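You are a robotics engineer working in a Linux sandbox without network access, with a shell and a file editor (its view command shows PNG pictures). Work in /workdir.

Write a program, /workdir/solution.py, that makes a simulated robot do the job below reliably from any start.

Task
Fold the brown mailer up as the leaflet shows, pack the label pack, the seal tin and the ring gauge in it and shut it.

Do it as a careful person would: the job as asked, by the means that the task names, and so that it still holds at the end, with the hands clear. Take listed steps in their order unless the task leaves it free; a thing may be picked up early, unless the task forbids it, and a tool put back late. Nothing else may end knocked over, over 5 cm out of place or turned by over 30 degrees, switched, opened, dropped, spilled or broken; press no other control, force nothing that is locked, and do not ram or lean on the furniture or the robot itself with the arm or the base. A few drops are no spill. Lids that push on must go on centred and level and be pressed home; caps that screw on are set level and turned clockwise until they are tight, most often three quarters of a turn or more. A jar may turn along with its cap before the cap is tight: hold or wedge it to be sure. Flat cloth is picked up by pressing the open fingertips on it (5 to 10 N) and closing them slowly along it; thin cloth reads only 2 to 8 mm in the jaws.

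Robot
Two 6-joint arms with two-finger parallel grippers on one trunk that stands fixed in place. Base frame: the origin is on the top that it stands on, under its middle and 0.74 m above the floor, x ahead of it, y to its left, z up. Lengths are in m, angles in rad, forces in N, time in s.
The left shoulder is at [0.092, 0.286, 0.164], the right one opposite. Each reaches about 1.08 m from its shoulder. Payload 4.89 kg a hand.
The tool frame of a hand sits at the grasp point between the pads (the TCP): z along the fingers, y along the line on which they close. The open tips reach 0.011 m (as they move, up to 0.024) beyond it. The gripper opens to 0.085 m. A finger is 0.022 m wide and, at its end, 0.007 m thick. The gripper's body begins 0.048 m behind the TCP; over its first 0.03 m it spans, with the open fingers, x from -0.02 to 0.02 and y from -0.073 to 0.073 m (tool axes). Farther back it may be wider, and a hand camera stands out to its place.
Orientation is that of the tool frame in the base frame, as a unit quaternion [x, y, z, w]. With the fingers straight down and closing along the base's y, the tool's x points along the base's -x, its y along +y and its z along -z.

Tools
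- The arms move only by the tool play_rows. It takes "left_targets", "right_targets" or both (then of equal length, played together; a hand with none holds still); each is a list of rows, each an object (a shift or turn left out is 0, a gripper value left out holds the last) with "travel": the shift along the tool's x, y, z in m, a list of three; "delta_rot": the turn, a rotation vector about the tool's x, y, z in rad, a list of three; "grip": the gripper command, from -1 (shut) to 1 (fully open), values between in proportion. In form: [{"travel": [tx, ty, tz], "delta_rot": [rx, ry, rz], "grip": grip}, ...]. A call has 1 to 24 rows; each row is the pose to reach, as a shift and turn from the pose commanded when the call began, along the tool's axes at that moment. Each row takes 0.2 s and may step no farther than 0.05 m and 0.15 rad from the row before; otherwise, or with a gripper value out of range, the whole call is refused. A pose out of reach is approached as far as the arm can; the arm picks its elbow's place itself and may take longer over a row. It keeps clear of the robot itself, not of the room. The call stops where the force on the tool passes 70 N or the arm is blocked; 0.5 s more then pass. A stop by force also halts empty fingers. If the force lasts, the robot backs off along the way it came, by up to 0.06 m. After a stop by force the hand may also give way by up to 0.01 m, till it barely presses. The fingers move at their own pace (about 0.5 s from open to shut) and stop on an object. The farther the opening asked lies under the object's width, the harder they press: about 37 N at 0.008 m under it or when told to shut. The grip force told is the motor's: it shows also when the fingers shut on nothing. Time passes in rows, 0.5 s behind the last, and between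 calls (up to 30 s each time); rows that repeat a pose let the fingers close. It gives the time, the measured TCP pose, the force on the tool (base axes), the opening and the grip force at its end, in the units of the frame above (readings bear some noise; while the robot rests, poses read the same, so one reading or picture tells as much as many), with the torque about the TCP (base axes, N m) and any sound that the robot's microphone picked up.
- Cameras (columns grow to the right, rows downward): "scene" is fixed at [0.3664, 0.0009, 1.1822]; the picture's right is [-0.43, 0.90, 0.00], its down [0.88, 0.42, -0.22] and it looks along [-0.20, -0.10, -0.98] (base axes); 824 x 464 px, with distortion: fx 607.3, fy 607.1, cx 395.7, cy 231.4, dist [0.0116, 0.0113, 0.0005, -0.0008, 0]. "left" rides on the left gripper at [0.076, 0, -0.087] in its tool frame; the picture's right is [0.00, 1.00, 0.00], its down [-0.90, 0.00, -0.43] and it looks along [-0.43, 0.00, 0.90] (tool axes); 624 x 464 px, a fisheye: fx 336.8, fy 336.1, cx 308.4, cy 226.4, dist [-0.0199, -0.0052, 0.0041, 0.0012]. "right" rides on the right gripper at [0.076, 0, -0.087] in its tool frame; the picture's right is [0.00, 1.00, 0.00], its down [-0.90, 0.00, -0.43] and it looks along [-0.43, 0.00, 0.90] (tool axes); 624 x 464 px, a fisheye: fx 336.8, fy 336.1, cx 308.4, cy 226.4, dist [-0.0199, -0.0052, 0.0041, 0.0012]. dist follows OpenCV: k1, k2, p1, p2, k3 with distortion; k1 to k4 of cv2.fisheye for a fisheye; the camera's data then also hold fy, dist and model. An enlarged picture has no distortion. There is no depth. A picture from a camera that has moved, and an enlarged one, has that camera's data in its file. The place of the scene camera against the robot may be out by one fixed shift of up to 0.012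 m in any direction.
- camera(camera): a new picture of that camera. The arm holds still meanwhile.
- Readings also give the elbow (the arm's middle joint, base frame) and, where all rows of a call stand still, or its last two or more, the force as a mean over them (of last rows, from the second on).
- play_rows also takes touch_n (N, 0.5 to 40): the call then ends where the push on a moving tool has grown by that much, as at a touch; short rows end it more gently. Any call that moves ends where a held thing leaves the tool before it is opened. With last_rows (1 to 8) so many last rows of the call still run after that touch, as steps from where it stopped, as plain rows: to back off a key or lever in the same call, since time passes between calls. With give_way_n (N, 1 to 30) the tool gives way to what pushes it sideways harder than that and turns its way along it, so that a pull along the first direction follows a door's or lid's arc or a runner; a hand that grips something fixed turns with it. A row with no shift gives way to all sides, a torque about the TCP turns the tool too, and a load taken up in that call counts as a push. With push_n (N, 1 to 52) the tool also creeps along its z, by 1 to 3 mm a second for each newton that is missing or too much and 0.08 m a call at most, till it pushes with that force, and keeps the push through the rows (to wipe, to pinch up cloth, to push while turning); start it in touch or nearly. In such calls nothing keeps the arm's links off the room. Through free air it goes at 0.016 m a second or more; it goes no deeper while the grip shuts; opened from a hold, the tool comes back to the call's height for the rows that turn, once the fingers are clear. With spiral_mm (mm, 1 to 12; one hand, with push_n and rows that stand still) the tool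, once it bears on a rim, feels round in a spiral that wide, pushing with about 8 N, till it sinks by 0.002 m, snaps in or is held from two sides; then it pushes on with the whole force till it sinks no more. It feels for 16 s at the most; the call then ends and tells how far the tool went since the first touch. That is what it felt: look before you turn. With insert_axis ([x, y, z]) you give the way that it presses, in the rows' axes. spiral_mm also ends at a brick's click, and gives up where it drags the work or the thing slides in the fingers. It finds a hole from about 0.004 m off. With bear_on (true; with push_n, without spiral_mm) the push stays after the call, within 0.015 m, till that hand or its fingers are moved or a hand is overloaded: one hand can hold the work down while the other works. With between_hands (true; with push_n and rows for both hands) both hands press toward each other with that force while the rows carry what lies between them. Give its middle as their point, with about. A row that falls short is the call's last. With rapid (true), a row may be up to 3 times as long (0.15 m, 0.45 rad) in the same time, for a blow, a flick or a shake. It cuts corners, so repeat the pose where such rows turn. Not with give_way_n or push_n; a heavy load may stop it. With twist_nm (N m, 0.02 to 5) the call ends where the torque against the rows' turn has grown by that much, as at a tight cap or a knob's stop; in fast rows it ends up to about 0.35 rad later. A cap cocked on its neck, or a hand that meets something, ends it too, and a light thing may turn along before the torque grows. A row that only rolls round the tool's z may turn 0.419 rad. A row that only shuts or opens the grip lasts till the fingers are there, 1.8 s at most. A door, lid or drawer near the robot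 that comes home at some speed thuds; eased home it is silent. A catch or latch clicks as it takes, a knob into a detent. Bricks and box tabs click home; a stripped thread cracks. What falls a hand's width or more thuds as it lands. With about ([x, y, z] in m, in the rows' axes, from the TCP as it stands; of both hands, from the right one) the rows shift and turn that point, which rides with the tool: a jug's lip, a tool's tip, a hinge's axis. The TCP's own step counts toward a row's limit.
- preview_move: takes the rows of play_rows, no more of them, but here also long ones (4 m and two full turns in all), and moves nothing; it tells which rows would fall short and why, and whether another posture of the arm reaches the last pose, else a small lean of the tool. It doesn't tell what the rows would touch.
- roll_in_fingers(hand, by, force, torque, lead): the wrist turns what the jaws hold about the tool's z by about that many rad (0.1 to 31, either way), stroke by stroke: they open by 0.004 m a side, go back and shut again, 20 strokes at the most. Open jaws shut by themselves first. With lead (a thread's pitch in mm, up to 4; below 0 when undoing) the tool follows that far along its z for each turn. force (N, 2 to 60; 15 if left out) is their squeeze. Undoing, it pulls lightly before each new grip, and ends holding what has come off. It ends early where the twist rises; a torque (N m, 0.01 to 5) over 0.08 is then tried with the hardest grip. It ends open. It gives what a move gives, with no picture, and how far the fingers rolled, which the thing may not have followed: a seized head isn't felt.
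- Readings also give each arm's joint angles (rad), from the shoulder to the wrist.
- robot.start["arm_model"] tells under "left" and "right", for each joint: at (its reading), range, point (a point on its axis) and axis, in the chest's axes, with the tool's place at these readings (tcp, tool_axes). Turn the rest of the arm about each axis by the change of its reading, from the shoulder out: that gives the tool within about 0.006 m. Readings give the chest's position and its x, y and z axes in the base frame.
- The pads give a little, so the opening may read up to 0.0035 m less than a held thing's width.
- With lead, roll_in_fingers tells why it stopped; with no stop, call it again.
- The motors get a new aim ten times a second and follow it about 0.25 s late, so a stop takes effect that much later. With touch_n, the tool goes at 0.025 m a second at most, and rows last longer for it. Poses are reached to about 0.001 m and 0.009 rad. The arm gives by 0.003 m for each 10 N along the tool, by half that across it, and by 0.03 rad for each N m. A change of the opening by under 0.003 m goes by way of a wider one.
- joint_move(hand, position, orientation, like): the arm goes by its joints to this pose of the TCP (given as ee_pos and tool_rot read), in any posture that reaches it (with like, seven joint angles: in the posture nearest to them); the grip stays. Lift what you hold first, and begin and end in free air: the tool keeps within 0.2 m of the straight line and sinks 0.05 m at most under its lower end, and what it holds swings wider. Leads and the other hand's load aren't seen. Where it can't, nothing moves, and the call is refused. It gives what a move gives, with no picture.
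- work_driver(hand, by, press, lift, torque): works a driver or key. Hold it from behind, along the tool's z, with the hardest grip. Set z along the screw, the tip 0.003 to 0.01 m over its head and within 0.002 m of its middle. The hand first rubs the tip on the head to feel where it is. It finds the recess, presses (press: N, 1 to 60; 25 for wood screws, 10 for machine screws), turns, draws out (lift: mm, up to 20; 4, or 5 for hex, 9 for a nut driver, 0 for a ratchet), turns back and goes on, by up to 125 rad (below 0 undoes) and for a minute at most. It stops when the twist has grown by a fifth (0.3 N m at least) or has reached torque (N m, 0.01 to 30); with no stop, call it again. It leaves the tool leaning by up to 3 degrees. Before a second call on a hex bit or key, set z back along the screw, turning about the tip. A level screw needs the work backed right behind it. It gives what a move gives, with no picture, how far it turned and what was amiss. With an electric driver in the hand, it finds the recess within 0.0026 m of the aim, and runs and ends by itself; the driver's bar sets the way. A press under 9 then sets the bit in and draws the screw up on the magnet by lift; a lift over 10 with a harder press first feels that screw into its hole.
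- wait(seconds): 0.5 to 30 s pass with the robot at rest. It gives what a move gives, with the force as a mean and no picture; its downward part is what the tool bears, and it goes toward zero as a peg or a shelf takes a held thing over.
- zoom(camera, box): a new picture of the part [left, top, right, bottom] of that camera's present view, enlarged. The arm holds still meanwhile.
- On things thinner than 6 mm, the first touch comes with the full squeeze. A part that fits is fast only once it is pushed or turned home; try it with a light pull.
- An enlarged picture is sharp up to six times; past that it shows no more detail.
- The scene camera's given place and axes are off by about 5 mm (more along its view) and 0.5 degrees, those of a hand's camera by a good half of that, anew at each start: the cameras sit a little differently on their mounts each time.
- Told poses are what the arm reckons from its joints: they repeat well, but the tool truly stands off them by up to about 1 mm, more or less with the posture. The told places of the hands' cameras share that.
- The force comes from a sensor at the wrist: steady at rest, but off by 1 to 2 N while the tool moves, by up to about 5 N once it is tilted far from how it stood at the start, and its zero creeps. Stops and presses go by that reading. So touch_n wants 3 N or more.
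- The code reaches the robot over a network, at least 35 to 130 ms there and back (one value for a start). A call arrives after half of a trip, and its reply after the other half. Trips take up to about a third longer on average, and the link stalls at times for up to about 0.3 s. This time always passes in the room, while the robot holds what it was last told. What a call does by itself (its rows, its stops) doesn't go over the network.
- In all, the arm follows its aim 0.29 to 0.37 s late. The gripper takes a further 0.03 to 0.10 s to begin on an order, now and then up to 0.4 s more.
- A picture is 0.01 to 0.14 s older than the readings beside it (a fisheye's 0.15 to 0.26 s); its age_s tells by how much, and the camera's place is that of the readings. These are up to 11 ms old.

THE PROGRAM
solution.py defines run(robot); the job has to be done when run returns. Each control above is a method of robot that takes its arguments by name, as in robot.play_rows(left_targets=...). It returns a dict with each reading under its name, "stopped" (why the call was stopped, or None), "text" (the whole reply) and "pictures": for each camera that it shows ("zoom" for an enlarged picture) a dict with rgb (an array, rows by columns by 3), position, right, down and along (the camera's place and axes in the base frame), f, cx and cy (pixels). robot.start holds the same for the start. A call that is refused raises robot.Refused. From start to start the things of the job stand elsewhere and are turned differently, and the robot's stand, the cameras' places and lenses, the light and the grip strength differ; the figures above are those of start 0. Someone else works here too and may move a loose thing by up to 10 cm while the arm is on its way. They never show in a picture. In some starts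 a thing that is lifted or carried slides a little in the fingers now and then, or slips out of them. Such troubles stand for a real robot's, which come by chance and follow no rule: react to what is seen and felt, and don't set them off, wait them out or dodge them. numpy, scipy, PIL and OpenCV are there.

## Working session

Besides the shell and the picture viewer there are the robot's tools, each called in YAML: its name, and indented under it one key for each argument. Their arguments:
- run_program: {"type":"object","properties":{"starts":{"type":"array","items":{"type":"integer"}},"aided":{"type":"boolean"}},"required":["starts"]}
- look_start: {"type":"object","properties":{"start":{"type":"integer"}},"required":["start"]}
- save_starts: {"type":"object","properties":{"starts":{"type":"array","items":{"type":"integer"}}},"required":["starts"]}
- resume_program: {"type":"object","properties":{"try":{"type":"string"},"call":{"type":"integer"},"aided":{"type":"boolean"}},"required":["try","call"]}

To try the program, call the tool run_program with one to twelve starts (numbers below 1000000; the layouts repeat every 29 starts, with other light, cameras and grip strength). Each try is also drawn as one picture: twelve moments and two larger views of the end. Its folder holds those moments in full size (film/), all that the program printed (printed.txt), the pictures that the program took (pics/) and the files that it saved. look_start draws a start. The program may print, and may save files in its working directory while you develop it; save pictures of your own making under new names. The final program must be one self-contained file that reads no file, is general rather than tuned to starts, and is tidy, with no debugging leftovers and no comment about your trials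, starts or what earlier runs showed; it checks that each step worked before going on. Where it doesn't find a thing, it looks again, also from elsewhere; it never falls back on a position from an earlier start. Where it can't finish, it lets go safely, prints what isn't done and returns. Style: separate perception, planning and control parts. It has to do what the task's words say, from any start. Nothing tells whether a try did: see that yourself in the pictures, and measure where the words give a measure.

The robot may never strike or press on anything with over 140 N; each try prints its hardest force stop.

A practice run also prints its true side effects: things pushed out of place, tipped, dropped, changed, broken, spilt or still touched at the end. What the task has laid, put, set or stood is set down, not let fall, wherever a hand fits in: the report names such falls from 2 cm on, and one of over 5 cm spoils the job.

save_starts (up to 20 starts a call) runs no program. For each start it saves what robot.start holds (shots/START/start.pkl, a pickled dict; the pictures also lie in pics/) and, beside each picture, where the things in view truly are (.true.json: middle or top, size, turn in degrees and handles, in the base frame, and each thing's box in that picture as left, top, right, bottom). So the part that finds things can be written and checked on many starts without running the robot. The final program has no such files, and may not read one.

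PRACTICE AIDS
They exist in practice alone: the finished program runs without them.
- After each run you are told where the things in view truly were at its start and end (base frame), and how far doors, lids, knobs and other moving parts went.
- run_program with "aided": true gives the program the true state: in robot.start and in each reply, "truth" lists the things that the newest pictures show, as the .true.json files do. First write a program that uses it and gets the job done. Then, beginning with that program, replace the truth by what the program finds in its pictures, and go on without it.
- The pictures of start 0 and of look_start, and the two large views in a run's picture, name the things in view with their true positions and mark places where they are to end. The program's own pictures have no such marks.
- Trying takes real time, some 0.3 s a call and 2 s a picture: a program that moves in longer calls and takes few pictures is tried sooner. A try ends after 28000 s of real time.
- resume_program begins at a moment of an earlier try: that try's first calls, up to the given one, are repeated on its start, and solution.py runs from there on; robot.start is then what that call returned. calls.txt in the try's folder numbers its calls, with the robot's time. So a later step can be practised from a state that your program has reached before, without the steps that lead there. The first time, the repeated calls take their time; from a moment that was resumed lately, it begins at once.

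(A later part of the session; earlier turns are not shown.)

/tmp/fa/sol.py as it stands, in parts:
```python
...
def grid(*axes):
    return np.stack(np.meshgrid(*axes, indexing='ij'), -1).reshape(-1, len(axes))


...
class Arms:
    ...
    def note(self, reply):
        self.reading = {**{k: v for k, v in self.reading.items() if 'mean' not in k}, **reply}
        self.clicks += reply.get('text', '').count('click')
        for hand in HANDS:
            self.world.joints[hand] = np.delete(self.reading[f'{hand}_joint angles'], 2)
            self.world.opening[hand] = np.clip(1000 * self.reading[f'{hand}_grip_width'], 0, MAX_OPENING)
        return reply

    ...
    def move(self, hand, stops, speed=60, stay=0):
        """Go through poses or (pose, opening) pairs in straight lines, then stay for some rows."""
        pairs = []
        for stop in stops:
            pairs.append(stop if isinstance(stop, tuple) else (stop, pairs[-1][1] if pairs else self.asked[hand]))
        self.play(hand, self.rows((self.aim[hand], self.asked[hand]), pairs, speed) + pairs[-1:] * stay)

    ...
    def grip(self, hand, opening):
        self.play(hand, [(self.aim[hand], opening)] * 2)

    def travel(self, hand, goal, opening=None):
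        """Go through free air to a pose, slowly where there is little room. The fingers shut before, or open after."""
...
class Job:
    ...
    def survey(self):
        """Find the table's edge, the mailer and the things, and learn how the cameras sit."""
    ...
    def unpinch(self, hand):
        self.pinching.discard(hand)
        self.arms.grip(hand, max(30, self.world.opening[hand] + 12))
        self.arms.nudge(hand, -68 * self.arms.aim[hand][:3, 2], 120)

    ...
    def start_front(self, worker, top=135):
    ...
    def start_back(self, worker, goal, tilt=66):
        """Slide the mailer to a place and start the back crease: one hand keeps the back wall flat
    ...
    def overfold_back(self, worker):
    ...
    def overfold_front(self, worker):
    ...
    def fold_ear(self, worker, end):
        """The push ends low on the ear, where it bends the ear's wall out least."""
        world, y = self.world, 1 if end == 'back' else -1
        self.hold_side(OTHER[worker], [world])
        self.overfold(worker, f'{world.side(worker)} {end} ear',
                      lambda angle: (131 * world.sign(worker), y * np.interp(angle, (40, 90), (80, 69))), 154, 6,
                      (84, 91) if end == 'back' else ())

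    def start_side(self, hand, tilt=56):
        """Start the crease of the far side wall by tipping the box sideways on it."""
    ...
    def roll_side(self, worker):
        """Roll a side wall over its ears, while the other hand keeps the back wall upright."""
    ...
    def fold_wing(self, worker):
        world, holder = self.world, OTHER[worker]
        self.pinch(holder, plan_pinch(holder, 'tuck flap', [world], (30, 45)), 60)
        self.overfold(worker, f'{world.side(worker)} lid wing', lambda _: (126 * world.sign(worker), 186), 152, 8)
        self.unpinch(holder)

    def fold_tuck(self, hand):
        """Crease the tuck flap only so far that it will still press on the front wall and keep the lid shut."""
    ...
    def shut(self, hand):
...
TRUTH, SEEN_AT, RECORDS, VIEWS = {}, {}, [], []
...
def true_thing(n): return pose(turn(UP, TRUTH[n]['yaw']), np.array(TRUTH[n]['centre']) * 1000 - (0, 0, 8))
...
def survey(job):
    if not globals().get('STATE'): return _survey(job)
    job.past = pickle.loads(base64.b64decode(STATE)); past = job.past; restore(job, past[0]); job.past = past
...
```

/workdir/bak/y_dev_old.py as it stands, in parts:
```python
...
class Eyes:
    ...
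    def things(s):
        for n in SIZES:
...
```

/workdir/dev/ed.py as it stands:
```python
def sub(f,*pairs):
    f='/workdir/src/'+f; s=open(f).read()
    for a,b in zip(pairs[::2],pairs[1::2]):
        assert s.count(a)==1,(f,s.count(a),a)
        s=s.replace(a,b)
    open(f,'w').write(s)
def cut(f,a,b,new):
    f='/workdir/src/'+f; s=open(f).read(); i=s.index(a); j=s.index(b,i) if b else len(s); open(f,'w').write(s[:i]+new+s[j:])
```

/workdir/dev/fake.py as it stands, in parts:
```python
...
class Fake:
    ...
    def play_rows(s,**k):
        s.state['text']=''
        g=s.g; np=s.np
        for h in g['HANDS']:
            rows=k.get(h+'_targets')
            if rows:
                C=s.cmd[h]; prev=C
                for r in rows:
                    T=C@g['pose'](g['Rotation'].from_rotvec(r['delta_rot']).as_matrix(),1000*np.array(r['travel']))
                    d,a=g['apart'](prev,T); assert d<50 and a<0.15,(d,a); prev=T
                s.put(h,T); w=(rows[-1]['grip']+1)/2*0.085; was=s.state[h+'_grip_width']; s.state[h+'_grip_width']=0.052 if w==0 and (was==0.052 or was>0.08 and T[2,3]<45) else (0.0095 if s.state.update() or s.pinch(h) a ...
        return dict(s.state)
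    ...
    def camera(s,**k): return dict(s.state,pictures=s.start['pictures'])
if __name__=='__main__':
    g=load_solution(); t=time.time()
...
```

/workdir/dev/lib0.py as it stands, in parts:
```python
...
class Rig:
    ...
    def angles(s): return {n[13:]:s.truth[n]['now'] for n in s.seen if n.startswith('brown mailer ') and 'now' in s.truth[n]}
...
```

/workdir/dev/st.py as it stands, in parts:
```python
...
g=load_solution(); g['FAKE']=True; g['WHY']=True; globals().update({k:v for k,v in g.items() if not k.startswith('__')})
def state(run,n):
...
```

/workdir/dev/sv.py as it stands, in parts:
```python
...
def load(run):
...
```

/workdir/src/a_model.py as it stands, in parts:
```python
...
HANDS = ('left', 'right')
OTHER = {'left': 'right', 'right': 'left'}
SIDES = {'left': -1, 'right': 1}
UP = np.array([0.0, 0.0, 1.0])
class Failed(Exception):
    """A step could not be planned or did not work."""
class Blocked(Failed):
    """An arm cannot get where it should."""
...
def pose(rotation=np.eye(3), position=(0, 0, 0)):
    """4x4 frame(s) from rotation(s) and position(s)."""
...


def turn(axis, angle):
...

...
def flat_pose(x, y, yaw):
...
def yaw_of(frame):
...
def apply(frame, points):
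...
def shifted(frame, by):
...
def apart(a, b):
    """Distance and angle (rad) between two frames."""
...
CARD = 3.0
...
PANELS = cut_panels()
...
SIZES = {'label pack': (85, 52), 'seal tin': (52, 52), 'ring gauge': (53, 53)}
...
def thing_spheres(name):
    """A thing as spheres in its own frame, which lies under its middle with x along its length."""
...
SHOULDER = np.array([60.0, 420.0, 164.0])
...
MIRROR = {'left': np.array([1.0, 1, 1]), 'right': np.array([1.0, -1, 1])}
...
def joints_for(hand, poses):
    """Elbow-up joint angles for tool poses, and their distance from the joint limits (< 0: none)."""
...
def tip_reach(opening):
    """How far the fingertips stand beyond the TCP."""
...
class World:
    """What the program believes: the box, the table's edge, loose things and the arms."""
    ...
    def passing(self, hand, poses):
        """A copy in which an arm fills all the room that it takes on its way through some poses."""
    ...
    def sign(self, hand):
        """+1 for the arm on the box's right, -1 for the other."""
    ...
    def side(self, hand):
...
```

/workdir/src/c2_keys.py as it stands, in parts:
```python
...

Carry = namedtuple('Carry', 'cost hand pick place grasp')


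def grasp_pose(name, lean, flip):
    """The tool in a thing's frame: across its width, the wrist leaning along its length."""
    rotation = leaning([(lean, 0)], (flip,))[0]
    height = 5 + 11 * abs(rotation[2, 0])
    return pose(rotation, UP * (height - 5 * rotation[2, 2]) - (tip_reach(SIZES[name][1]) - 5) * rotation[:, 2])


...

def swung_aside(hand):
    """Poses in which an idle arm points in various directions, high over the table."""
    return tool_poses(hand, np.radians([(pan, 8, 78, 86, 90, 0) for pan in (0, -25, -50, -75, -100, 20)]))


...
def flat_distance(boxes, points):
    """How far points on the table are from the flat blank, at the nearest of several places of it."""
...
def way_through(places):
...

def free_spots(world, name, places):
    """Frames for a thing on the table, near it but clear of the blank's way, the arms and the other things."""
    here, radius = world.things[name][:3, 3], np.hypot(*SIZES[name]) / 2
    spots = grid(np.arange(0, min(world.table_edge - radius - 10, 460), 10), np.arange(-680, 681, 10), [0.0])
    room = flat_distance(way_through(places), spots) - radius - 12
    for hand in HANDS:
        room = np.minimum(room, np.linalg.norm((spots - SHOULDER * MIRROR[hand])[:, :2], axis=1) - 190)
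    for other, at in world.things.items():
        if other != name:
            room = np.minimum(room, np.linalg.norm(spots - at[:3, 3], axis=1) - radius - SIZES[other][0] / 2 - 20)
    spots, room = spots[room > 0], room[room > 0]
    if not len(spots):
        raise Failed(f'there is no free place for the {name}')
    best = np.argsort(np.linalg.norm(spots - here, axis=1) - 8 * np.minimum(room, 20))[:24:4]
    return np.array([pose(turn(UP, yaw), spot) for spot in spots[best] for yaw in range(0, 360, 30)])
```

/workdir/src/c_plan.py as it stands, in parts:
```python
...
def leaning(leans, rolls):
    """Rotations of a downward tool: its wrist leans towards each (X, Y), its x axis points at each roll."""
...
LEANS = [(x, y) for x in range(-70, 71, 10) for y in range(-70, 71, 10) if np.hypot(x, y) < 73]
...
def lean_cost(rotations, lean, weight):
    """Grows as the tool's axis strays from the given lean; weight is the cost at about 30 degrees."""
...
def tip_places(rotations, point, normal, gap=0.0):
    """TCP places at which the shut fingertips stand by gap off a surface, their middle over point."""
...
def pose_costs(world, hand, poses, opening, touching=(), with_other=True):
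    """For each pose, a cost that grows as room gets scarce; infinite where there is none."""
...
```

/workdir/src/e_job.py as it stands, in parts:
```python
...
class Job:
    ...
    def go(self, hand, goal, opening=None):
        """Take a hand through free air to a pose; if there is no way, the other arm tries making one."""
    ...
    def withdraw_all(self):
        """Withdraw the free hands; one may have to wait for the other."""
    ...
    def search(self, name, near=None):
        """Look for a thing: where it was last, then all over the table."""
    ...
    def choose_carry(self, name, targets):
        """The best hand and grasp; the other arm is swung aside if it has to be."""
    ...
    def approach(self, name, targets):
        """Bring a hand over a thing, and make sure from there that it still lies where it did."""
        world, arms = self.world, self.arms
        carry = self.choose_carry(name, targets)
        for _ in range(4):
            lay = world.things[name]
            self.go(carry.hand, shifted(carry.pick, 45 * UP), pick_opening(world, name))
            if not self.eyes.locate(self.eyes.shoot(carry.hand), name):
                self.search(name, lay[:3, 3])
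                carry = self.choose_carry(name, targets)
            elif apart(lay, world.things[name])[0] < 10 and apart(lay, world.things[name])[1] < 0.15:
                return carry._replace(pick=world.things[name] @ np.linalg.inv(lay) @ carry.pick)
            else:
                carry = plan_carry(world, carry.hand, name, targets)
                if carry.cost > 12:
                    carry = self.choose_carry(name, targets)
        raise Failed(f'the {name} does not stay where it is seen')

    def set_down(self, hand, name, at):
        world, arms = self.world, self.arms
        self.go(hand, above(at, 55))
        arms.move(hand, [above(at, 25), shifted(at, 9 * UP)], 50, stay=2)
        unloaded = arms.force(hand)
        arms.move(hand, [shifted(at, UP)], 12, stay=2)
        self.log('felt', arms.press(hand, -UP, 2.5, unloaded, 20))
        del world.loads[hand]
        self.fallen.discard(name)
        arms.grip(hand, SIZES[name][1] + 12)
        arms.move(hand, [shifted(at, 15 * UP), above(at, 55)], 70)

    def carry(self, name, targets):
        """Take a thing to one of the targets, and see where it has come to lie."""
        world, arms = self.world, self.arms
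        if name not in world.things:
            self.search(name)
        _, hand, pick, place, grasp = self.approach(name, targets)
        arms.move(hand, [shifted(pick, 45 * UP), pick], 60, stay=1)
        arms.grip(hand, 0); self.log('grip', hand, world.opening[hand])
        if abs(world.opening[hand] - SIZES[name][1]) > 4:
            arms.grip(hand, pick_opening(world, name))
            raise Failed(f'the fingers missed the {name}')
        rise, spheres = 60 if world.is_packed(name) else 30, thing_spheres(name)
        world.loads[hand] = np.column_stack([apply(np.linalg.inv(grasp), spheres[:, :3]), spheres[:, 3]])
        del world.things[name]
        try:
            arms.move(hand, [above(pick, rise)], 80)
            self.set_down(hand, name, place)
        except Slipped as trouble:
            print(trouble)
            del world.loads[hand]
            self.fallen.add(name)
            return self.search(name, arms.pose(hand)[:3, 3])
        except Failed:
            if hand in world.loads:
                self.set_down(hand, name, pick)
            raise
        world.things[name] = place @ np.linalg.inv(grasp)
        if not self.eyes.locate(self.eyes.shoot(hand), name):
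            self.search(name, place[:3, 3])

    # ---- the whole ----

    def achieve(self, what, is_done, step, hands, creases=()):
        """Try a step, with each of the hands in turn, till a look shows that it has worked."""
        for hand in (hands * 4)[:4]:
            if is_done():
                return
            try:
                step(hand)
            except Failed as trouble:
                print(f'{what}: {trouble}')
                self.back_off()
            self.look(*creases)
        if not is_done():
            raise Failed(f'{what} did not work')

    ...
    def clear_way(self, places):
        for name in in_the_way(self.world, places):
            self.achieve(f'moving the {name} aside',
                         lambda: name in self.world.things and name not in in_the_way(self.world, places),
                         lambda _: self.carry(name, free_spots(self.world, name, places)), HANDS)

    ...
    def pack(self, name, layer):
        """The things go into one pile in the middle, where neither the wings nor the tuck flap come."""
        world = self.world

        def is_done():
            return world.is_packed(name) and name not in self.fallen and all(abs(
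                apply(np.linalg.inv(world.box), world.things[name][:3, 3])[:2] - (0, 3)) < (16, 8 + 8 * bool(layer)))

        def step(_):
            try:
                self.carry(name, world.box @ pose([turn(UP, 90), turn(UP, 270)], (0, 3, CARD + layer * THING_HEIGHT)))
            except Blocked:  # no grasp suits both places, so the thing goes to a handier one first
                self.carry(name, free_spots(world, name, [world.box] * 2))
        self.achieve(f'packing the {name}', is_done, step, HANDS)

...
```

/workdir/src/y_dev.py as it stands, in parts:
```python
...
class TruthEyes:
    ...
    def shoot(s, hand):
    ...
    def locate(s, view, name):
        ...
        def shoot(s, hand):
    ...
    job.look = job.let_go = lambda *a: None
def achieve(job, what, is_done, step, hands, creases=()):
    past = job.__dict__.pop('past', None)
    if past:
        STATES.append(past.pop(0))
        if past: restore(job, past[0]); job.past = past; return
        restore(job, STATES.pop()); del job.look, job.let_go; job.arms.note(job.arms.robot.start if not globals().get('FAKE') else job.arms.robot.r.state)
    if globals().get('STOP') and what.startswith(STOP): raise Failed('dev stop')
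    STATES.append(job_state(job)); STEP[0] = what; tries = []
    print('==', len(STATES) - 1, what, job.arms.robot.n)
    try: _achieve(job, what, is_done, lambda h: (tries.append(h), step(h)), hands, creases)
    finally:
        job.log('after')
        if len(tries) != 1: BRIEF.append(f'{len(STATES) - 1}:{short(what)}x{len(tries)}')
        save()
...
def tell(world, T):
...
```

```bash
cd /workdir && cat > /tmp/e.py <<'E'
from ed import *
cut('c2_keys.py','def grasp_pose(name, lean, flip):','def swung_aside(hand):','''def grasp_pose(name, lean, flip, along):
    """The tool in a thing's frame: across its width, somewhere along its length, the wrist leaning that way too."""
    rotation = leaning([(lean, 0)], (flip,))[0]
    height = 5 + 11 * abs(rotation[2, 0])
    tips = np.array([along, 0, height - 5 * rotation[2, 2]])
    return pose(rotation, tips - (tip_reach(SIZES[name][1]) - 5) * rotation[:, 2])


def above(at, rise):
    """A pose over another, drawn back a little along the tool."""
    return shifted(at, rise * UP - 0.3 * rise * at[..., :3, 2])


def pick_opening(name):
    return SIZES[name][1] + 13


def plan_carry(world, hand, name, targets):
    """The cheapest grasp that suits both where a thing lies and one of the targets (frames for it)."""
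    def costs(poses, touching):
        flat = [pose_costs(world, hand, each, pick_opening(name), ('table', 'floor', *touching)) for each in poses]
        return sum(flat).reshape(poses[0].shape[:2])

    def joints(poses):
        return joints_for(hand, poses)[0].reshape(*poses.shape[:2], 6)
    is_round = SIZES[name][0] == SIZES[name][1]
    lying = world.things[name] @ pose([turn(UP, yaw) for yaw in range(0, 360, 15 if is_round else 180)])
    beneath = [other for other, at in world.things.items() if apart(at, world.things[name])[0] < 45]
    ways = np.array(list(itertools.product(range(0, 61, 5), (0, 180), (0,) if is_round else (0, -12, 12, 24))))
    grasps = np.array([grasp_pose(name, *way) for way in ways])
    picks = lying[:, None] @ grasps
    to_pick = costs([shifted(picks, rise * UP) for rise in (0, 45)], beneath)
    to_pick += ways[:, 0] / 20 + np.maximum(ways[:, 0] - 40, 0) / 3 + abs(ways[:, 2]) / 10
    usable = np.isfinite(to_pick).any(0)
    if not usable.any():
        return Carry(np.inf, hand, None, None, None)
    grasps, picks, places = grasps[usable], picks[:, usable], targets[:, None] @ grasps[usable]
    swing = ((joints(picks)[:, None] - joints(places)) ** 2).sum(-1)
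    total = to_pick[:, None, usable] + costs([above(places, rise) for rise in (0, 25, 55)], SIZES) + 0.2 * swing
    i, j, k = np.unravel_index(total.argmin(), total.shape)
    return Carry(total[i, j, k], hand, picks[i, k], places[j, k], grasps[k])


def plan_shove(world, hand, name):
    """The shut fingertips push a thing along the table, the way that it gains the most room: a cost and poses."""
    thing, best = world.things[name], (np.inf, None)
    body = apply(thing, thing_spheres(name)[:, :3]) - thing[:3, 3]
    for heading, aside in itertools.product(yaw_of(thing) + np.arange(0, 360, 45), (0, -15, 15)):
        ahead, left, _ = turn(UP, heading).T
        room = spot_room(world, name, thing[:3, 3] + np.outer((25, 50, 75), ahead), [world.box] * 2)
        if room[-1] > -25 and room[1] >= min(room[0], 0):
            rotations = leaning([lean for lean in LEANS if np.hypot(*lean) < 46], heading + np.arange(0, 360, 90))
            behind = thing[:3, 3] + ((body @ ahead).min() - 26) * ahead + aside * left
            start = pose(rotations, tip_places(rotations, behind, UP, 4))
            stops = [shifted(start, by) for by in (30 * UP, 0, 45 * ahead, 85 * ahead, 75 * ahead + 30 * UP)]
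            cost = lean_cost(rotations, (0, 0), 1) + abs(aside) / 10 - min(room[-1], 30) / 5
            for number, stop in enumerate(stops):
                cost += pose_costs(world, hand, stop, 0, ('table', name) if number < 2 else ('table', name, 'deep'))
            best = min(best, (cost.min(), [stop[cost.argmin()] for stop in stops]), key=lambda option: option[0])
    return best


''')
cut('c2_keys.py','def free_spots(world, name, places):',None,'''def spot_room(world, name, spots, places):
    """Room to spare for a thing at spots on the table: from the blank's way, the robot, the edge and the others."""
    radius = np.hypot(*SIZES[name]) / 2
    rooms = [flat_distance(way_through(places), spots) - radius - 12, world.table_edge - spots[:, 0] - radius - 10,
             np.linalg.norm(spots[:, :2], axis=1) - 130, spots[:, 0] + 5]
    rooms += [np.linalg.norm((spots - SHOULDER * MIRROR[hand])[:, :2], axis=1) - 190 for hand in HANDS]
    rooms += [np.linalg.norm(spots - at[:3, 3], axis=1) - radius - SIZES[other][0] / 2 - 20
              for other, at in world.things.items() if other != name]
    return np.min(rooms, 0)


def free_spots(world, name, places):
    """Frames for a thing on the table, near it and with room around."""
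    spots = grid(np.arange(0, 460, 10), np.arange(-680, 681, 10), [0.0])
    room = spot_room(world, name, spots, places)
    spots, room = spots[room > 0], room[room > 0]
    if not len(spots):
        raise Failed(f'there is no free place for the {name}')
    best = np.argsort(np.linalg.norm(spots - world.things[name][:3, 3], axis=1) - 8 * np.minimum(room, 20))[:24:4]
    return np.array([pose(turn(UP, yaw), spot) for spot in spots[best] for yaw in range(0, 360, 30)])
''')
E
dev/P /tmp/e.py; grep -n "pick_opening\|def choose_carry" -n src/*.py
```

```text
src/c2_keys.py:158:def pick_opening(name):
src/c2_keys.py:165:        flat = [pose_costs(world, hand, each, pick_opening(name), ('table', 'floor', *touching)) for each in poses]
src/e_job.py:472:    def choose_carry(self, name, targets):
src/e_job.py:493:            self.go(carry.hand, shifted(carry.pick, 45 * UP), pick_opening(world, name))
src/e_job.py:526:            arms.grip(hand, pick_opening(world, name))
```

```bash
cd /workdir && cat > /tmp/e.py <<'E'
from ed import *
sub('c2_keys.py',"('table', name) if number < 2 else ('table', name, 'deep'))","('table',) if number < 2 else ('table', name))")
sub('e_job.py',"shifted(carry.pick, 45 * UP), pick_opening(world, name))","shifted(carry.pick, 45 * UP), pick_opening(name))",
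"arms.grip(hand, pick_opening(world, name))","arms.grip(hand, pick_opening(name))",
'''    def choose_carry(self, name, targets):
        """The best hand and grasp; the other arm is swung aside if it has to be."""
        world = self.world
        self.withdraw_all()
        options = [(plan_carry(world, hand, name, targets), None) for hand in HANDS]
        if min(carry.cost for carry, _ in options) > 8:
            options += [(plan_carry(world.passing(OTHER[hand], [at]), hand, name, targets), at)
                        for hand in HANDS for at in swung_aside(OTHER[hand])]
        carry, aside = min(options, key=lambda option: option[0].cost + 2 * (option[1] is not None))
        if np.isinf(carry.cost):
            raise Blocked(f'no hand can carry the {name}')
        if aside is not None:
            self.arms.travel(OTHER[carry.hand], aside)
        return carry
''','''    def choose(self, planner, name, *more):
        """The best plan of either hand for moving a thing; the other arm is swung aside if it has to be."""
        world = self.world
        self.withdraw_all()
        options = [(planner(world, hand, name, *more), None) for hand in HANDS]
        if min(plan.cost for plan, _ in options) > 8:
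            options += [(planner(world.passing(OTHER[hand], [at]), hand, name, *more), at)
                        for hand in HANDS for at in swung_aside(OTHER[hand])]
        plan, aside = min(options, key=lambda option: option[0].cost + 2 * (option[1] is not None))
        if np.isinf(plan.cost):
            raise Blocked(f'no hand can move the {name}')
        if aside is not None:
            self.arms.travel(OTHER[plan.hand], aside)
        return plan
''',
"        carry = self.choose_carry(name, targets)\n        for","        carry = self.choose(plan_carry, name, targets)\n        for",
"                self.search(name, lay[:3, 3])\n                carry = self.choose_carry(name, targets)","                self.search(name, lay[:3, 3])\n                carry = self.choose(plan_carry, name, targets)",
"                    carry = self.choose_carry(name, targets)","                    carry = self.choose(plan_carry, name, targets)",
"    def set_down(self, hand, name, at):","    def set_down(self, hand, name, at, grasp):",
"""        self.fallen.discard(name)
        arms.grip(hand, SIZES[name][1] + 12)
""","""        world.things[name] = at @ np.linalg.inv(grasp)
        self.fallen.discard(name)
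        arms.grip(hand, pick_opening(name))
""",
"self.set_down(hand, name, place)","self.set_down(hand, name, place, grasp)",
"self.set_down(hand, name, pick)","self.set_down(hand, name, pick, grasp)",
"""        world.things[name] = place @ np.linalg.inv(grasp)
        if not self.eyes.locate(self.eyes.shoot(hand), name):
            self.search(name, place[:3, 3])
""",'''        if not self.eyes.locate(self.eyes.shoot(hand), name):
            self.search(name, place[:3, 3])

    def put_aside(self, name, places):
        """Take a thing to a free spot; if no hand can grasp it where it lies, push it into the open."""
        try:
            self.carry(name, free_spots(self.world, name, places))
        except Blocked:
            self.search(name, self.world.things[name][:3, 3])
            _, hand, poses = self.choose(plan_shove, name)
            self.go(hand, poses[0], 0)
            self.arms.move(hand, poses[1:], 25)
            self.search(name, poses[-1][:3, 3])
''',
"lambda _: self.carry(name, free_spots(self.world, name, places)), HANDS)","lambda _: self.put_aside(name, places), HANDS)",
"                self.carry(name, free_spots(world, name, [world.box] * 2))\n","                self.put_aside(name, [world.box] * 2)\n",
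"        self.achieve(f'packing the {name}', is_done, step, HANDS)","        self.achieve(f'packing the {name}', is_done, step, HANDS, tries=6)",
"    def achieve(self, what, is_done, step, hands, creases=()):","    def achieve(self, what, is_done, step, hands, creases=(), tries=4):",
"(hands * 4)[:4]","(hands * tries)[:tries]")
sub('c2_keys.py',"Carry = namedtuple('Carry', 'cost hand pick place grasp')\n","Carry = namedtuple('Carry', 'cost hand pick place grasp')\nShove = namedtuple('Shove', 'cost hand poses')\n",
"the way that it gains the most room: a cost and poses.","the way that it gains the most room.",
"thing, best = world.things[name], (np.inf, None)","thing, best = world.things[name], Shove(np.inf, hand, None)",
"""            best = min(best, (cost.min(), [stop[cost.argmin()] for stop in stops]), key=lambda option: option[0])
""","""            if cost.min() < best.cost:
                best = Shove(cost.min(), hand, [stop[cost.argmin()] for stop in stops])
""")
sub('y_dev.py',"def achieve(job, what, is_done, step, hands, creases=()):","def achieve(job, what, is_done, step, hands, creases=(), **kw):","step(h)), hands, creases)","step(h)), hands, creases, **kw)")
E
dev/P /tmp/e.py; dev/B; sed -i 's/(was==0.052 or was>0.08 and T\[2,3\]<45)/(was==0.052 or 0.0645<was<0.0665 and T[2,3]<75)/' dev/fake.py; cat > /tmp/t.py <<'E'
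from st import *
import time
for run,n in (('047_start91',14),('047_start97',15),('047_start88',14)):
    job=state(run,n); w=job.world; t0=time.time()
    t=w.box @ pose([turn(UP, 90), turn(UP, 270)], (0, 3, CARD))
    try: c=job.choose(plan_carry,'label pack',t); print(run,c.hand,c.cost,tell(w,c.pick),c.grasp[:3,3])
    except Failed as e:
        print(e)
        try: c=job.choose(plan_carry,'label pack',free_spots(w,'label pack',[w.box]*2)); print(run,'aside',c.hand,c.cost,tell(w,c.pick),c.grasp[:3,3],c.place[:3,3])
        except Failed as e:
            print(e,time.time()-t0); c=job.choose(plan_shove,'label pack'); print(c.cost,c.hand,[apply(p,(0,0,24)) for p in c.poses],tell(w,c.poses[0]))
    print(time.time()-t0)
E
dev/P /tmp/t.py
```

```text
no hand can move the label pack
no hand can move the label pack 0.7051687240600586
7.409409093432291 right [array([  39.4, -294.4,   41.4]), array([  39.4, -294.4,   11.4]), array([  84.3, -290.5,   11.4]), array([ 124.1, -287. ,   11.4]), array([ 114.1, -287.9,   41.4])] (40,0|6)
1.6501579284667969
047_start97 left 15.236970698642219 (-13,-7|30) [28.   0.  27.5]
0.3092231750488281
047_start88 left 8.178119071822765 (17,11|33) [17.3  0.  27.9]
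0.38213348388671875
```

```bash
cd /workdir && cat > /tmp/tail.py <<'E'
def _run(robot):
    job = Job(robot); job.survey(); w = job.world
    def tr(n): return np.round(true_thing(n)[:2, 3]), round(TRUTH[n]['yaw'])
    for k in range(2):
        print('label', tr('label pack'))
        job.put_aside('label pack', [w.box] * 2)
    print('label', tr('label pack'))
    for name in ('seal tin', 'ring gauge'):
        try:
            print(name, tr(name))
            c, hand, poses = job.choose(plan_shove, name); print(round(c, 1), hand, tell(w, poses[0]), apply(poses[1], (0, 0, 24)), apply(poses[3], (0, 0, 24)))
            job.go(hand, poses[0], 0); job.arms.move(hand, poses[1:], 25); job.search(name, poses[-1][:3, 3]); print(name, tr(name))
        except Failed as e: print(e)
E
dev/B /tmp/tail.py
```

```text
(no output)
```

run_program:
  starts: [91,97,88]
  aided: true

```text
start 91: the program ran to its end; ended at 202 s after 73 calls; force stops 0; side effects: none; picture: runs/049_start91/film.png
truly, at the start (base frame, m): brown mailer middle [0.317, 0.065, 0.002], turned 86.0 degrees; label pack middle [0.101, -0.305, 0.008], turned -175.0 degrees; brown mailer inside top [0.313, 0.065, 0.003], turned 86.0 degrees; seal tin middle [0.058, 0.256, 0.008], turned -137.0 degrees; ring gauge middle [0.295, 0.348, 0.008], turned -94.0 degrees; brown mailer left front ear middle [0.397, -0.057, 0.002], turned to -0.0 degrees (shut 90.0, open 0.0); brown mailer front wall middle [0.406, 0.058, 0.002], turned to -0.0 degrees (shut 90.0, open 0.0); brown mailer right front ear middle [0.414, 0.173, 0.002], turned to -0.0 degrees (shut 90.0, open 0.0); brown mailer left outer wall middle [0.308, -0.062, 0.002], turned to -0.0 degrees (shut 90.0, open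 0.0); brown mailer left wall top middle [0.305, -0.099, 0.002], turned to 0.0 degrees (shut 90.0, open 0.0); brown mailer left inner wall middle [0.302, -0.135, 0.002], turned to 0.0 degrees (shut 90.0, open 0.0); brown mailer right outer wall middle [0.326, 0.191, 0.002], turned to -0.0 degrees (shut 90.0, open 0.0)
truly, at the end (base frame, m): brown mailer middle [0.317, 0.065, 0.002], turned 86.0 degrees; label pack middle [0.231, -0.28, 0.008], turned 150.0 degrees; brown mailer inside top [0.313, 0.065, 0.003], turned 86.0 degrees; seal tin middle [0.002, 0.208, 0.008], turned -143.0 degrees; ring gauge middle [0.29, 0.42, 0.008], turned -94.0 degrees; brown mailer right inner wall middle [0.332, 0.264, 0.002], turned to 0.0 degrees (shut 90.0, open 0.0); brown mailer right wall top middle [0.329, 0.228, 0.002], turned to 0.0 degrees (shut 90.0, open 0.0); brown mailer right front ear middle [0.414, 0.173, 0.002], turned to -0.0 degrees (shut 90.0, open 0.0); brown mailer right outer wall middle [0.326, 0.191, 0.002], turned to -0.0 degrees (shut 90.0, open 0.0); brown mailer left front ear middle [0.397, -0.057, 0.002], turned to -0.0 degrees (shut 90.0, open 0.0); brown mailer left wall top middle [0.305, -0.099, 0.002], turned to 0.0 degrees (shut 90.0, open 0.0); brown mailer left outer wall middle [0.308, -0.062, 0.002], turned to -0.0 degrees (shut 90.0, open 0.0); brown mailer left inner wall middle [0.302, -0.135, 0.002], turned to 0.0 degrees (shut 90.0, open 0.0); brown mailer front wall middle [0.406, 0.058, 0.002], turned to -0.0 degrees (shut 90.0, open 0.0); brown mailer right back ear middle [0.237, 0.186, 0.002], turned to 0.0 degrees (shut 90.0, open 0.0); brown mailer left back ear middle [0.22, -0.044, 0.002], turned to 0.0 degrees (shut 90.0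, open 0.0)
truly, parts that move: brown mailer left front ear turns from 90 (shut) to 0 (open) degrees: -0 at the start, -0 to -0 on the way, -0 at the end; brown mailer front wall turns from 90 (shut) to 0 (open) degrees: -0 at the start, -0 to -0 on the way, -0 at the end; brown mailer right front ear turns from 90 (shut) to 0 (open) degrees: -0 at the start, -0 to -0 on the way, -0 at the end; brown mailer left outer wall turns from 90 (shut) to 0 (open) degrees: -0 at the start, -0 to -0 on the way, -0 at the end; brown mailer left wall top turns from 90 (shut) to 0 (open) degrees: 0 at the start, 0 to 0 on the way, 0 at the end; brown mailer left inner wall turns from 90 (shut) to 0 (open) degrees: 0 at the start, 0 to 0 on the way, 0 at the end; brown mailer right outer wall turns from 90 (shut) to 0 (open) degrees: -0 at the start, -0 to -0 on the way, -0 at the end; brown mailer right inner wall turns from 90 (shut) to 0 (open) degrees: 0 at the start, 0 to 0 on the way, 0 at the end
l (array([ 161., -327.]), 155)
  see locate lp [ 1.3 -0.5  0. ] 0
45 123s grip left 52.0 F [-2,1,0] [0,0,0] 
51 135s felt 1.8 F [-1,2,2] [0,0,0] 
  see locate lp [-0.1  2.2  0. ] -1
label (array([ 231., -280.]), 150)
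seal tin (array([ 58., 256.]), -137)
1.5 left (-39,-13|139) [ 94.4 286.4  11. ] [ 34.3 226.3  11. ]
  see find_things st [-1.6  1.2  0. ] 
seal tin (array([  2., 208.]), -143)
ring gauge (array([295., 348.]), -94)
-5.4 left (12,-19|94) [295.  299.5   8.7] [295.  384.5   8.7]
  see find_things rg [-0.1  2.   0. ] 
ring gauge (array([290., 420.]), -94)
                                                                                                                                                                                                                                                                                                                                                                                                                                                                                                                                                                                                                                                                                                                                                                                                                                                                                                                                                                                                                                                                                                                                                                                                                                                                                                                                                                                                                                                                                                                                                                                                                                                                                                                                                                                                                                                                                                                                                                            
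MB 212 cpu 30
BRIEF last -1

start 97: the program ran to its end; ended at 180 s after 80 calls; force stops 0; side effects: none; picture: runs/049_start97/film.png
truly, at the start (base frame, m): brown mailer middle [0.171, -0.048, 0.002], turned 113.0 degrees; label pack middle [0.216, -0.361, 0.008], turned 118.0 degrees; brown mailer inside top [0.168, -0.049, 0.003], turned 113.0 degrees; seal tin middle [0.217, 0.239, 0.008], turned -147.0 degrees; ring gauge middle [0.293, 0.354, 0.008], turned -163.0 degrees; brown mailer left front ear middle [0.298, -0.119, 0.002], turned to -0.0 degrees (shut 90.0, open 0.0); brown mailer left inner wall middle [0.25, -0.232, 0.002], turned to 0.0 degrees (shut 90.0, open 0.0); brown mailer left wall top middle [0.236, -0.198, 0.002], turned to 0.0 degrees (shut 90.0, open 0.0); brown mailer left outer wall middle [0.221, -0.165, 0.002], turned to -0.0 degrees (shut 90.0, open 0.0); brown mailer front wall middle [0.254, -0.013, 0.002], turned to 0.0 degrees (shut 90.0, open 0.0)
truly, at the end (base frame, m): brown mailer middle [0.171, -0.048, 0.002], turned 113.0 degrees; label pack middle [0.279, -0.36, 0.008], turned 121.0 degrees; brown mailer inside top [0.168, -0.049, 0.003], turned 113.0 degrees; seal tin middle [0.274, 0.181, 0.008], turned -146.0 degrees; ring gauge middle [0.24, 0.299, 0.008], turned -152.0 degrees; brown mailer left inner wall middle [0.25, -0.232, 0.002], turned to 0.0 degrees (shut 90.0, open 0.0); brown mailer left wall top middle [0.236, -0.198, 0.002], turned to 0.0 degrees (shut 90.0, open 0.0); brown mailer left outer wall middle [0.221, -0.165, 0.002], turned to -0.0 degrees (shut 90.0, open 0.0); brown mailer left front ear middle [0.298, -0.119, 0.002], turned to -0.0 degrees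 (shut 90.0, open 0.0); brown mailer left back ear middle [0.135, -0.188, 0.002], turned to 0.0 degrees (shut 90.0, open 0.0); brown mailer left lid wing middle [0.049, -0.216, 0.002], turned to 0.0 degrees (shut 90.0, open 0.0); brown mailer right front ear middle [0.208, 0.093, 0.002], turned to -0.0 degrees (shut 90.0, open 0.0); brown mailer front wall middle [0.254, -0.013, 0.002], turned to 0.0 degrees (shut 90.0, open 0.0); brown mailer back wall middle [0.088, -0.083, 0.002], turned to -0.0 degrees (shut 90.0, open 0.0); brown mailer lid middle [0.007, -0.117, 0.002], turned to -0.0 degrees (shut 90.0, open 0.0); brown mailer right inner wall middle [0.093, 0.137, 0.002], turned to 0.0 degrees (shut 90.0, open 0.0)
truly, parts that move: brown mailer left front ear turns from 90 (shut) to 0 (open) degrees: -0 at the start, -0 to -0 on the way, -0 at the end; brown mailer left inner wall turns from 90 (shut) to 0 (open) degrees: 0 at the start, 0 to 0 on the way, 0 at the end; brown mailer left wall top turns from 90 (shut) to 0 (open) degrees: 0 at the start, 0 to 0 on the way, 0 at the end; brown mailer left outer wall turns from 90 (shut) to 0 (open) degrees: -0 at the start, -0 to -0 on the way, -0 at the end; brown mailer front wall turns from 90 (shut) to 0 (open) degrees: 0 at the start, 0 to 0 on the way, 0 at the end; brown mailer right front ear turns from 90 (shut) to 0 (open) degrees: -0 at the start, -0 to -0 on the way, -0 at the end; brown mailer right outer wall turns from 90 (shut) to 0 (open) degrees: -0 at the start, -0 to -0 on the way, -0 at the end; brown mailer back wall turns from 90 (shut) to 0 (open) degrees: -0 at the start, -0 to -0 on the way, -0 at the end
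 259., -350.]), 121)
  see locate lp [-0.2 -2.2  0. ] -2
53 110s grip right 52.4 F [-2,3,-2] [-2,1,1] 
59 120s felt 1.7 F [-3,2,-2] [-2,1,4] 
  see locate lp [ 0.3 -1.4  0. ] 0
label (array([ 279., -360.]), 121)
seal tin (array([217., 239.]), -147)
-5.4 left (-17,-15|-158) [186.6 267.4   8.7] [246.7 207.3   8.7]
  see find_things st [-0.8  0.6  0. ] 
seal tin (array([274., 181.]), -146)
ring gauge (array([293., 354.]), -163)
-5.1 left (-8,-18|112) [325.7 383.7   8. ] [265.6 323.6   8. ]
  see find_things rg [-1.8  0.9  0. ] 
ring gauge (array([240., 299.]), -152)
                                                                                                                                                                                                                                                                                                                                                                                                                                                                                                                                                                                                                                                                                                                                                                                                                                                                                                                                                                                                                                                                                                                                                                                                                                                                                                                                                                                                                                                                                                                                                                                                                                                                                                                                                                                                                                                                                                      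                                                                      
MB 212 cpu 23
BRIEF last -1

start 88: the program ran to its end; ended at 178 s after 73 calls; force stops 0; side effects: none; picture: runs/049_start88/film.png
truly, at the start (base frame, m): brown mailer middle [0.286, 0.008, 0.002], turned 74.0 degrees; label pack middle [0.164, -0.298, 0.008], turned 124.0 degrees; brown mailer inside top [0.282, 0.009, 0.003], turned 74.0 degrees; seal tin middle [0.198, 0.317, 0.008], turned -96.0 degrees; ring gauge middle [0.098, 0.297, 0.008], turned 74.0 degrees; brown mailer front wall middle [0.372, -0.017, 0.002], turned to 0.0 degrees (shut 90.0, open 0.0); brown mailer left front ear middle [0.339, -0.127, 0.002], turned to -0.0 degrees (shut 90.0, open 0.0); brown mailer right front ear middle [0.403, 0.094, 0.002], turned to -0.0 degrees (shut 90.0, open 0.0); brown mailer left outer wall middle [0.25, -0.114, 0.002], turned to -0.0 degrees (shut 90.0, open 0.0); brown mailer left wall top middle [0.24, -0.149, 0.002], turned to 0.0 degrees (shut 90.0, open 0.0)
truly, at the end (base frame, m): brown mailer middle [0.286, 0.008, 0.002], turned 74.0 degrees; label pack middle [0.25, -0.33, 0.008], turned 90.0 degrees; brown mailer inside top [0.282, 0.009, 0.003], turned 74.0 degrees; seal tin middle [0.194, 0.238, 0.008], turned -104.0 degrees; ring gauge middle [0.039, 0.268, 0.008], turned 39.0 degrees; brown mailer right back ear middle [0.233, 0.143, 0.002], turned to 0.0 degrees (shut 90.0, open 0.0); brown mailer right lid wing middle [0.144, 0.161, 0.002], turned to 0.0 degrees (shut 90.0, open 0.0); brown mailer right wall top middle [0.332, 0.166, 0.002], turned to 0.0 degrees (shut 90.0, open 0.0); brown mailer right inner wall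 middle [0.342, 0.2, 0.002], turned to 0.0 degrees (shut 90.0, open 0.0); brown mailer right outer wall middle [0.321, 0.13, 0.002], turned to -0.0 degrees (shut 90.0, open 0.0); brown mailer back wall middle [0.199, 0.033, 0.002], turned to -0.0 degrees (shut 90.0, open 0.0); brown mailer lid middle [0.114, 0.058, 0.002], turned to -0.0 degrees (shut 90.0, open 0.0); brown mailer left front ear middle [0.339, -0.127, 0.002], turned to -0.0 degrees (shut 90.0, open 0.0); brown mailer tuck flap middle [0.033, 0.082, 0.002], turned to -0.0 degrees (shut 90.0, open 0.0); brown mailer left outer wall middle [0.25, -0.114, 0.002], turned to -0.0 degrees (shut 90.0, open 0.0); brown mailer front wall middle [0.372, -0.017, 0.002], turned to 0.0 degrees (shut 90.0, open 0.0)
truly, parts that move: brown mailer front wall turns from 90 (shut) to 0 (open) degrees: 0 at the start, 0 to 0 on the way, 0 at the end; brown mailer left front ear turns from 90 (shut) to 0 (open) degrees: -0 at the start, -0 to -0 on the way, -0 at the end; brown mailer right front ear turns from 90 (shut) to 0 (open) degrees: -0 at the start, -0 to -0 on the way, -0 at the end; brown mailer left outer wall turns from 90 (shut) to 0 (open) degrees: -0 at the start, -0 to -0 on the way, -0 at the end; brown mailer left wall top turns from 90 (shut) to 0 (open) degrees: 0 at the start, 0 to 0 on the way, 0 at the end; brown mailer right inner wall turns from 90 (shut) to 0 (open) degrees: 0 at the start, 0 to 0 on the way, 0 at the end; brown mailer right wall top turns from 90 (shut) to 0 (open) degrees: 0 at the start, 0 to 0 on the way, 0 at the end; brown mailer right outer wall turns from 90 (shut) to 0 (open) degrees: -0 at the start, -0 to -0 on the way, -0 at the end
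0
label (array([ 240., -311.]), 89)
  see locate lp [-1. -2.  0.] -1
48 104s grip left 52.0 F [-1,0,1] [0,-1,-2] 
52 112s felt 0.0 F [0,2,7] [1,-1,-2] 
  see locate lp [-1. -1.  0.] -1
label (array([ 250., -330.]), 90)
seal tin (array([198., 317.]), -96)
-1.6 left (-1,-32|-164) [198.  359.    8.7] [198.  274.    8.7]
  see find_things st [-0.2  1.   0. ] 
seal tin (array([194., 238.]), -104)
ring gauge (array([ 98., 297.]), 74)
4.3 left (-33,-30|61) [130.7 325.7  12.6] [ 70.6 265.6  12.6]
  see find_things rg [ 0.8 -0.6  0. ] 
ring gauge (array([ 39., 268.]), 39)
                                                                                                                                                                                                                                                                                                                                                                                                                                                                                                                                                                                                                                                                                                                                                                                                                                                                                                                                                                                                                                                                                                                                                                                                                                                                                                                                                                                                                                                                                                                                                                                                                                                                                                                                                                                                                                                                                                      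                                                                      
MB 212 cpu 22
BRIEF last -1
```

```bash
cd /workdir && dev/B && mkdir -p bak/src_049 && cp src/*.py bak/src_049/ && cat > dev/feas2.py <<'E'
"""which steps can be planned with the box at a pose (no travel planning)"""
from st import *
import time
g['WHY']=False
def fresh(edge=247):
    job=state('047_start89',1); w=job.world; w.things={}; w.table_edge=edge; job.holding=None; job.pinching=set()
    a=job.arms; F=a.robot.r
    def put(h,T,o=None):
        F.put(h,T); 
        if o is not None: F.state[h+'_grip_width']=o/1000; a.asked[h]=o
        a.aim[h]=T; a.note(dict(F.state))
    a.travel=lambda h,T,o=None: put(h,T,o)
    def move(h,stops,speed=0,stay=0):
        s=stops[-1]; put(h,*(s if isinstance(s,tuple) else (s,)))
    a.move=move; a.grip=lambda h,o: put(h,a.aim[h],o); a.wait=lambda s:None
    job.check_pinch=lambda h:None; job.look=lambda *a:None; job.drive_home=lambda h:job.unpinch(h); job.feel_table=lambda *a:0.0
    def withdraw(h): put(h,swung_aside(h)[3],85)
    job.withdraw=withdraw; job.make_room=lambda *a:None; job.put=put
    return job
ears={f'{s} {e} ear':92 for s in SIDES for e in ('front','back')}
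def wall(s): return {f'{s} outer wall':90,f'{s} wall top':81,f'{s} inner wall':99}
up={'front wall':88,'back wall':89,**ears}; done={**up,**wall('left'),**wall('right')}; wings={**done,'left lid wing':92,'right lid wing':92}
def pack(job,h):
    w=job.world; ok=0
    for layer,n in enumerate(SIZES):
        t=w.box @ pose([turn(UP, 90), turn(UP, 270)], (0, 3, CARD + layer * 16))
        ok+=any(np.isfinite(sum(pose_costs(w,h,above(t@grasp_pose(n,lean,flip,0),r),65,('table','floor',*SIZES)) for r in (0,25,55))).any() for lean in range(0,41,10) for flip in (0,180))
    if ok<3: raise Failed('pack')
STEPS={
 'sf':(lambda j,h:{},lambda j,h:j.start_front(h)),
 'sb':(lambda j,h:{'front wall':64},lambda j,h:j.start_back(h,j.world.box)),
 'ob':(lambda j,h:{'front wall':64,'back wall':27},lambda j,h:j.overfold_back(h)),
 'of':(lambda j,h:{'front wall':64,'back wall':80},lambda j,h:j.overfold_front(h)),
 'be':(lambda j,h:{'front wall':84,'back wall':78},lambda j,h:j.fold_ear(h,'back')),
 'fe':(lambda j,h:{'front wall':84,'back wall':74,j.world.side(h)+' back ear':92},lambda j,h:j.fold_ear(h,'front')),
 'ss':(lambda j,h:{**up,'front wall':80,'back wall':73},lambda j,h:j.start_side(h)),
 'ro':(lambda j,h:{**up,'back wall':75,j.world.side(h)+' outer wall':26},lambda j,h:j.roll_side(h)),
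 'pk':(lambda j,h:done,pack),
 'wi':(lambda j,h:done,lambda j,h:j.fold_wing(h)),
 'tu':(lambda j,h:wings,lambda j,h:j.fold_tuck(h)),
 'sh':(lambda j,h:{**wings,'tuck flap':60},lambda j,h:j.shut(h))}
def attempt(job,box,step,h,flip=1):
    w=job.world; w.box=job.place=box; job.holding=None; job.pinching=set()
    w.sign=lambda hand:flip*World.sign(w,hand)
    w.angles={**dict.fromkeys(PANELS,0.0)}; w.angles.update(STEPS[step][0](job,h))
    for k in HANDS: job.withdraw(k)
    try: STEPS[step][1](job,h); return None
    except Failed as e: return str(e)
def line(job,x,y,yaw,steps=STEPS,flip=1):
    out=[]
    for s in steps:
        r=[attempt(job,flat_pose(x,y,yaw),s,h,flip) for h in HANDS]
        out.append(s+':'+('L' if r[0] is None else '-')+('R' if r[1] is None else '-'))
    return ' '.join(out)
if __name__=='__main__':
    job=fresh(float(sys.argv[1]))
    for a in sys.argv[2:]:
        p=[float(v) for v in a.split(',')]; t=time.time(); print(a.ljust(14),line(job,*p[:3],flip=p[3] if len(p)>3 else 1),round(time.time()-t),flush=True)
E
(dev/P dev/feas2.py 397 342,0,90 300,0,90 260,0,90 220,0,90 220,150,90 > /tmp/a.txt & dev/P dev/feas2.py 397 300,0,-90 260,0,-90 220,0,-90 190,0,-90 200,100,-90 > /tmp/b.txt; wait); cat /tmp/a.txt /tmp/b.txt
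```

```text
342,0,90       sf:LR sb:LR ob:LR of:LR be:LR fe:LR ss:LR ro:LR pk:LR wi:LR tu:LR sh:LR 28
300,0,90       sf:LR sb:LR ob:LR of:LR be:LR fe:LR ss:LR ro:LR pk:LR wi:LR tu:LR sh:LR 27
260,0,90       sf:LR sb:LR ob:LR of:LR be:LR fe:LR ss:LR ro:LR pk:LR wi:LR tu:LR sh:LR 22
220,0,90       sf:LR sb:LR ob:LR of:LR be:-- fe:LR ss:LR ro:LR pk:LR wi:LR tu:LR sh:LR 19
220,150,90     sf:LR sb:LR ob:L- of:LR be:-R fe:-R ss:LR ro:-R pk:LR wi:-R tu:LR sh:L- 17
300,0,-90      sf:LR sb:LR ob:LR of:LR be:LR fe:LR ss:LR ro:LR pk:LR wi:LR tu:-- sh:LR 27
260,0,-90      sf:LR sb:LR ob:LR of:LR be:LR fe:LR ss:LR ro:LR pk:LR wi:LR tu:-- sh:LR 23
220,0,-90      sf:-- sb:LR ob:LR of:LR be:-- fe:LR ss:LR ro:-- pk:LR wi:LR tu:-- sh:LR 18
190,0,-90      sf:-- sb:LR ob:LR of:-- be:-- fe:LR ss:LR ro:-- pk:-- wi:LR tu:-- sh:LR 15
200,100,-90    sf:LR sb:L- ob:LR of:LR be:-R fe:-R ss:LR ro:-- pk:LR wi:LR tu:-- sh:L- 18
```

```bash
cd /workdir && cat > /tmp/t.py <<'E'
import json,numpy as np
c=json.load(open('runs/045_start14/pics/000_scene.json')); 
def ray(u,v):
    d=np.array(c['along'])+(u-c['cx'])/c['f']*np.array(c['right'])+(v-c['cy'])/c['f']*np.array(c['down']); return d
for (u,v),z in (((331,56),.265),((522,47),.265),((344,177),0),((510,174),0)):
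    d=ray(u,v); p=np.array(c['position']); print(np.round(1000*(p+d*(z-p[2])/d[2])))
E
python3 /tmp/t.py; (dev/P dev/feas2.py 700 146,78,-95 140,140,-90 180,120,-45 200,0,-135 > /tmp/a.txt & dev/P dev/feas2.py 247 70,-179,112 222,-90,125 222,0,120 222,100,90 > /tmp/b.txt; wait); cat /tmp/a.txt /tmp/b.txt
```

```text
[607. 185. 265.]
[ 583. -219.  265.]
[460. 199.   0.]
[ 419. -226.    0.]
146,78,-95     sf:L- sb:L- ob:LR of:LR be:-- fe:-- ss:L- ro:-- pk:LR wi:LR tu:-- sh:L- 14
140,140,-90    sf:L- sb:LR ob:LR of:L- be:-R fe:-- ss:L- ro:-R pk:LR wi:LR tu:-- sh:L- 14
180,120,-45    sf:-- sb:-R ob:LR of:LR be:-R fe:-R ss:LR ro:-R pk:-R wi:LR tu:-- sh:LR 20
200,0,-135     sf:L- sb:LR ob:LR of:LR be:L- fe:L- ss:LR ro:L- pk:L- wi:LR tu:-- sh:LR 21
70,-179,112    sf:L- sb:-- ob:-- of:-- be:-- fe:-- ss:LR ro:-- pk:LR wi:-- tu:-R sh:-R 3
222,-90,125    sf:LR sb:LR ob:-- of:LR be:-R fe:LR ss:LR ro:L- pk:LR wi:LR tu:LR sh:LR 19
222,0,120      sf:LR sb:LR ob:-R of:LR be:-R fe:LR ss:LR ro:-- pk:LR wi:LR tu:LR sh:LR 24
222,100,90     sf:LR sb:LR ob:L- of:LR be:-R fe:LR ss:LR ro:-R pk:LR wi:LR tu:LR sh:LR 19
```

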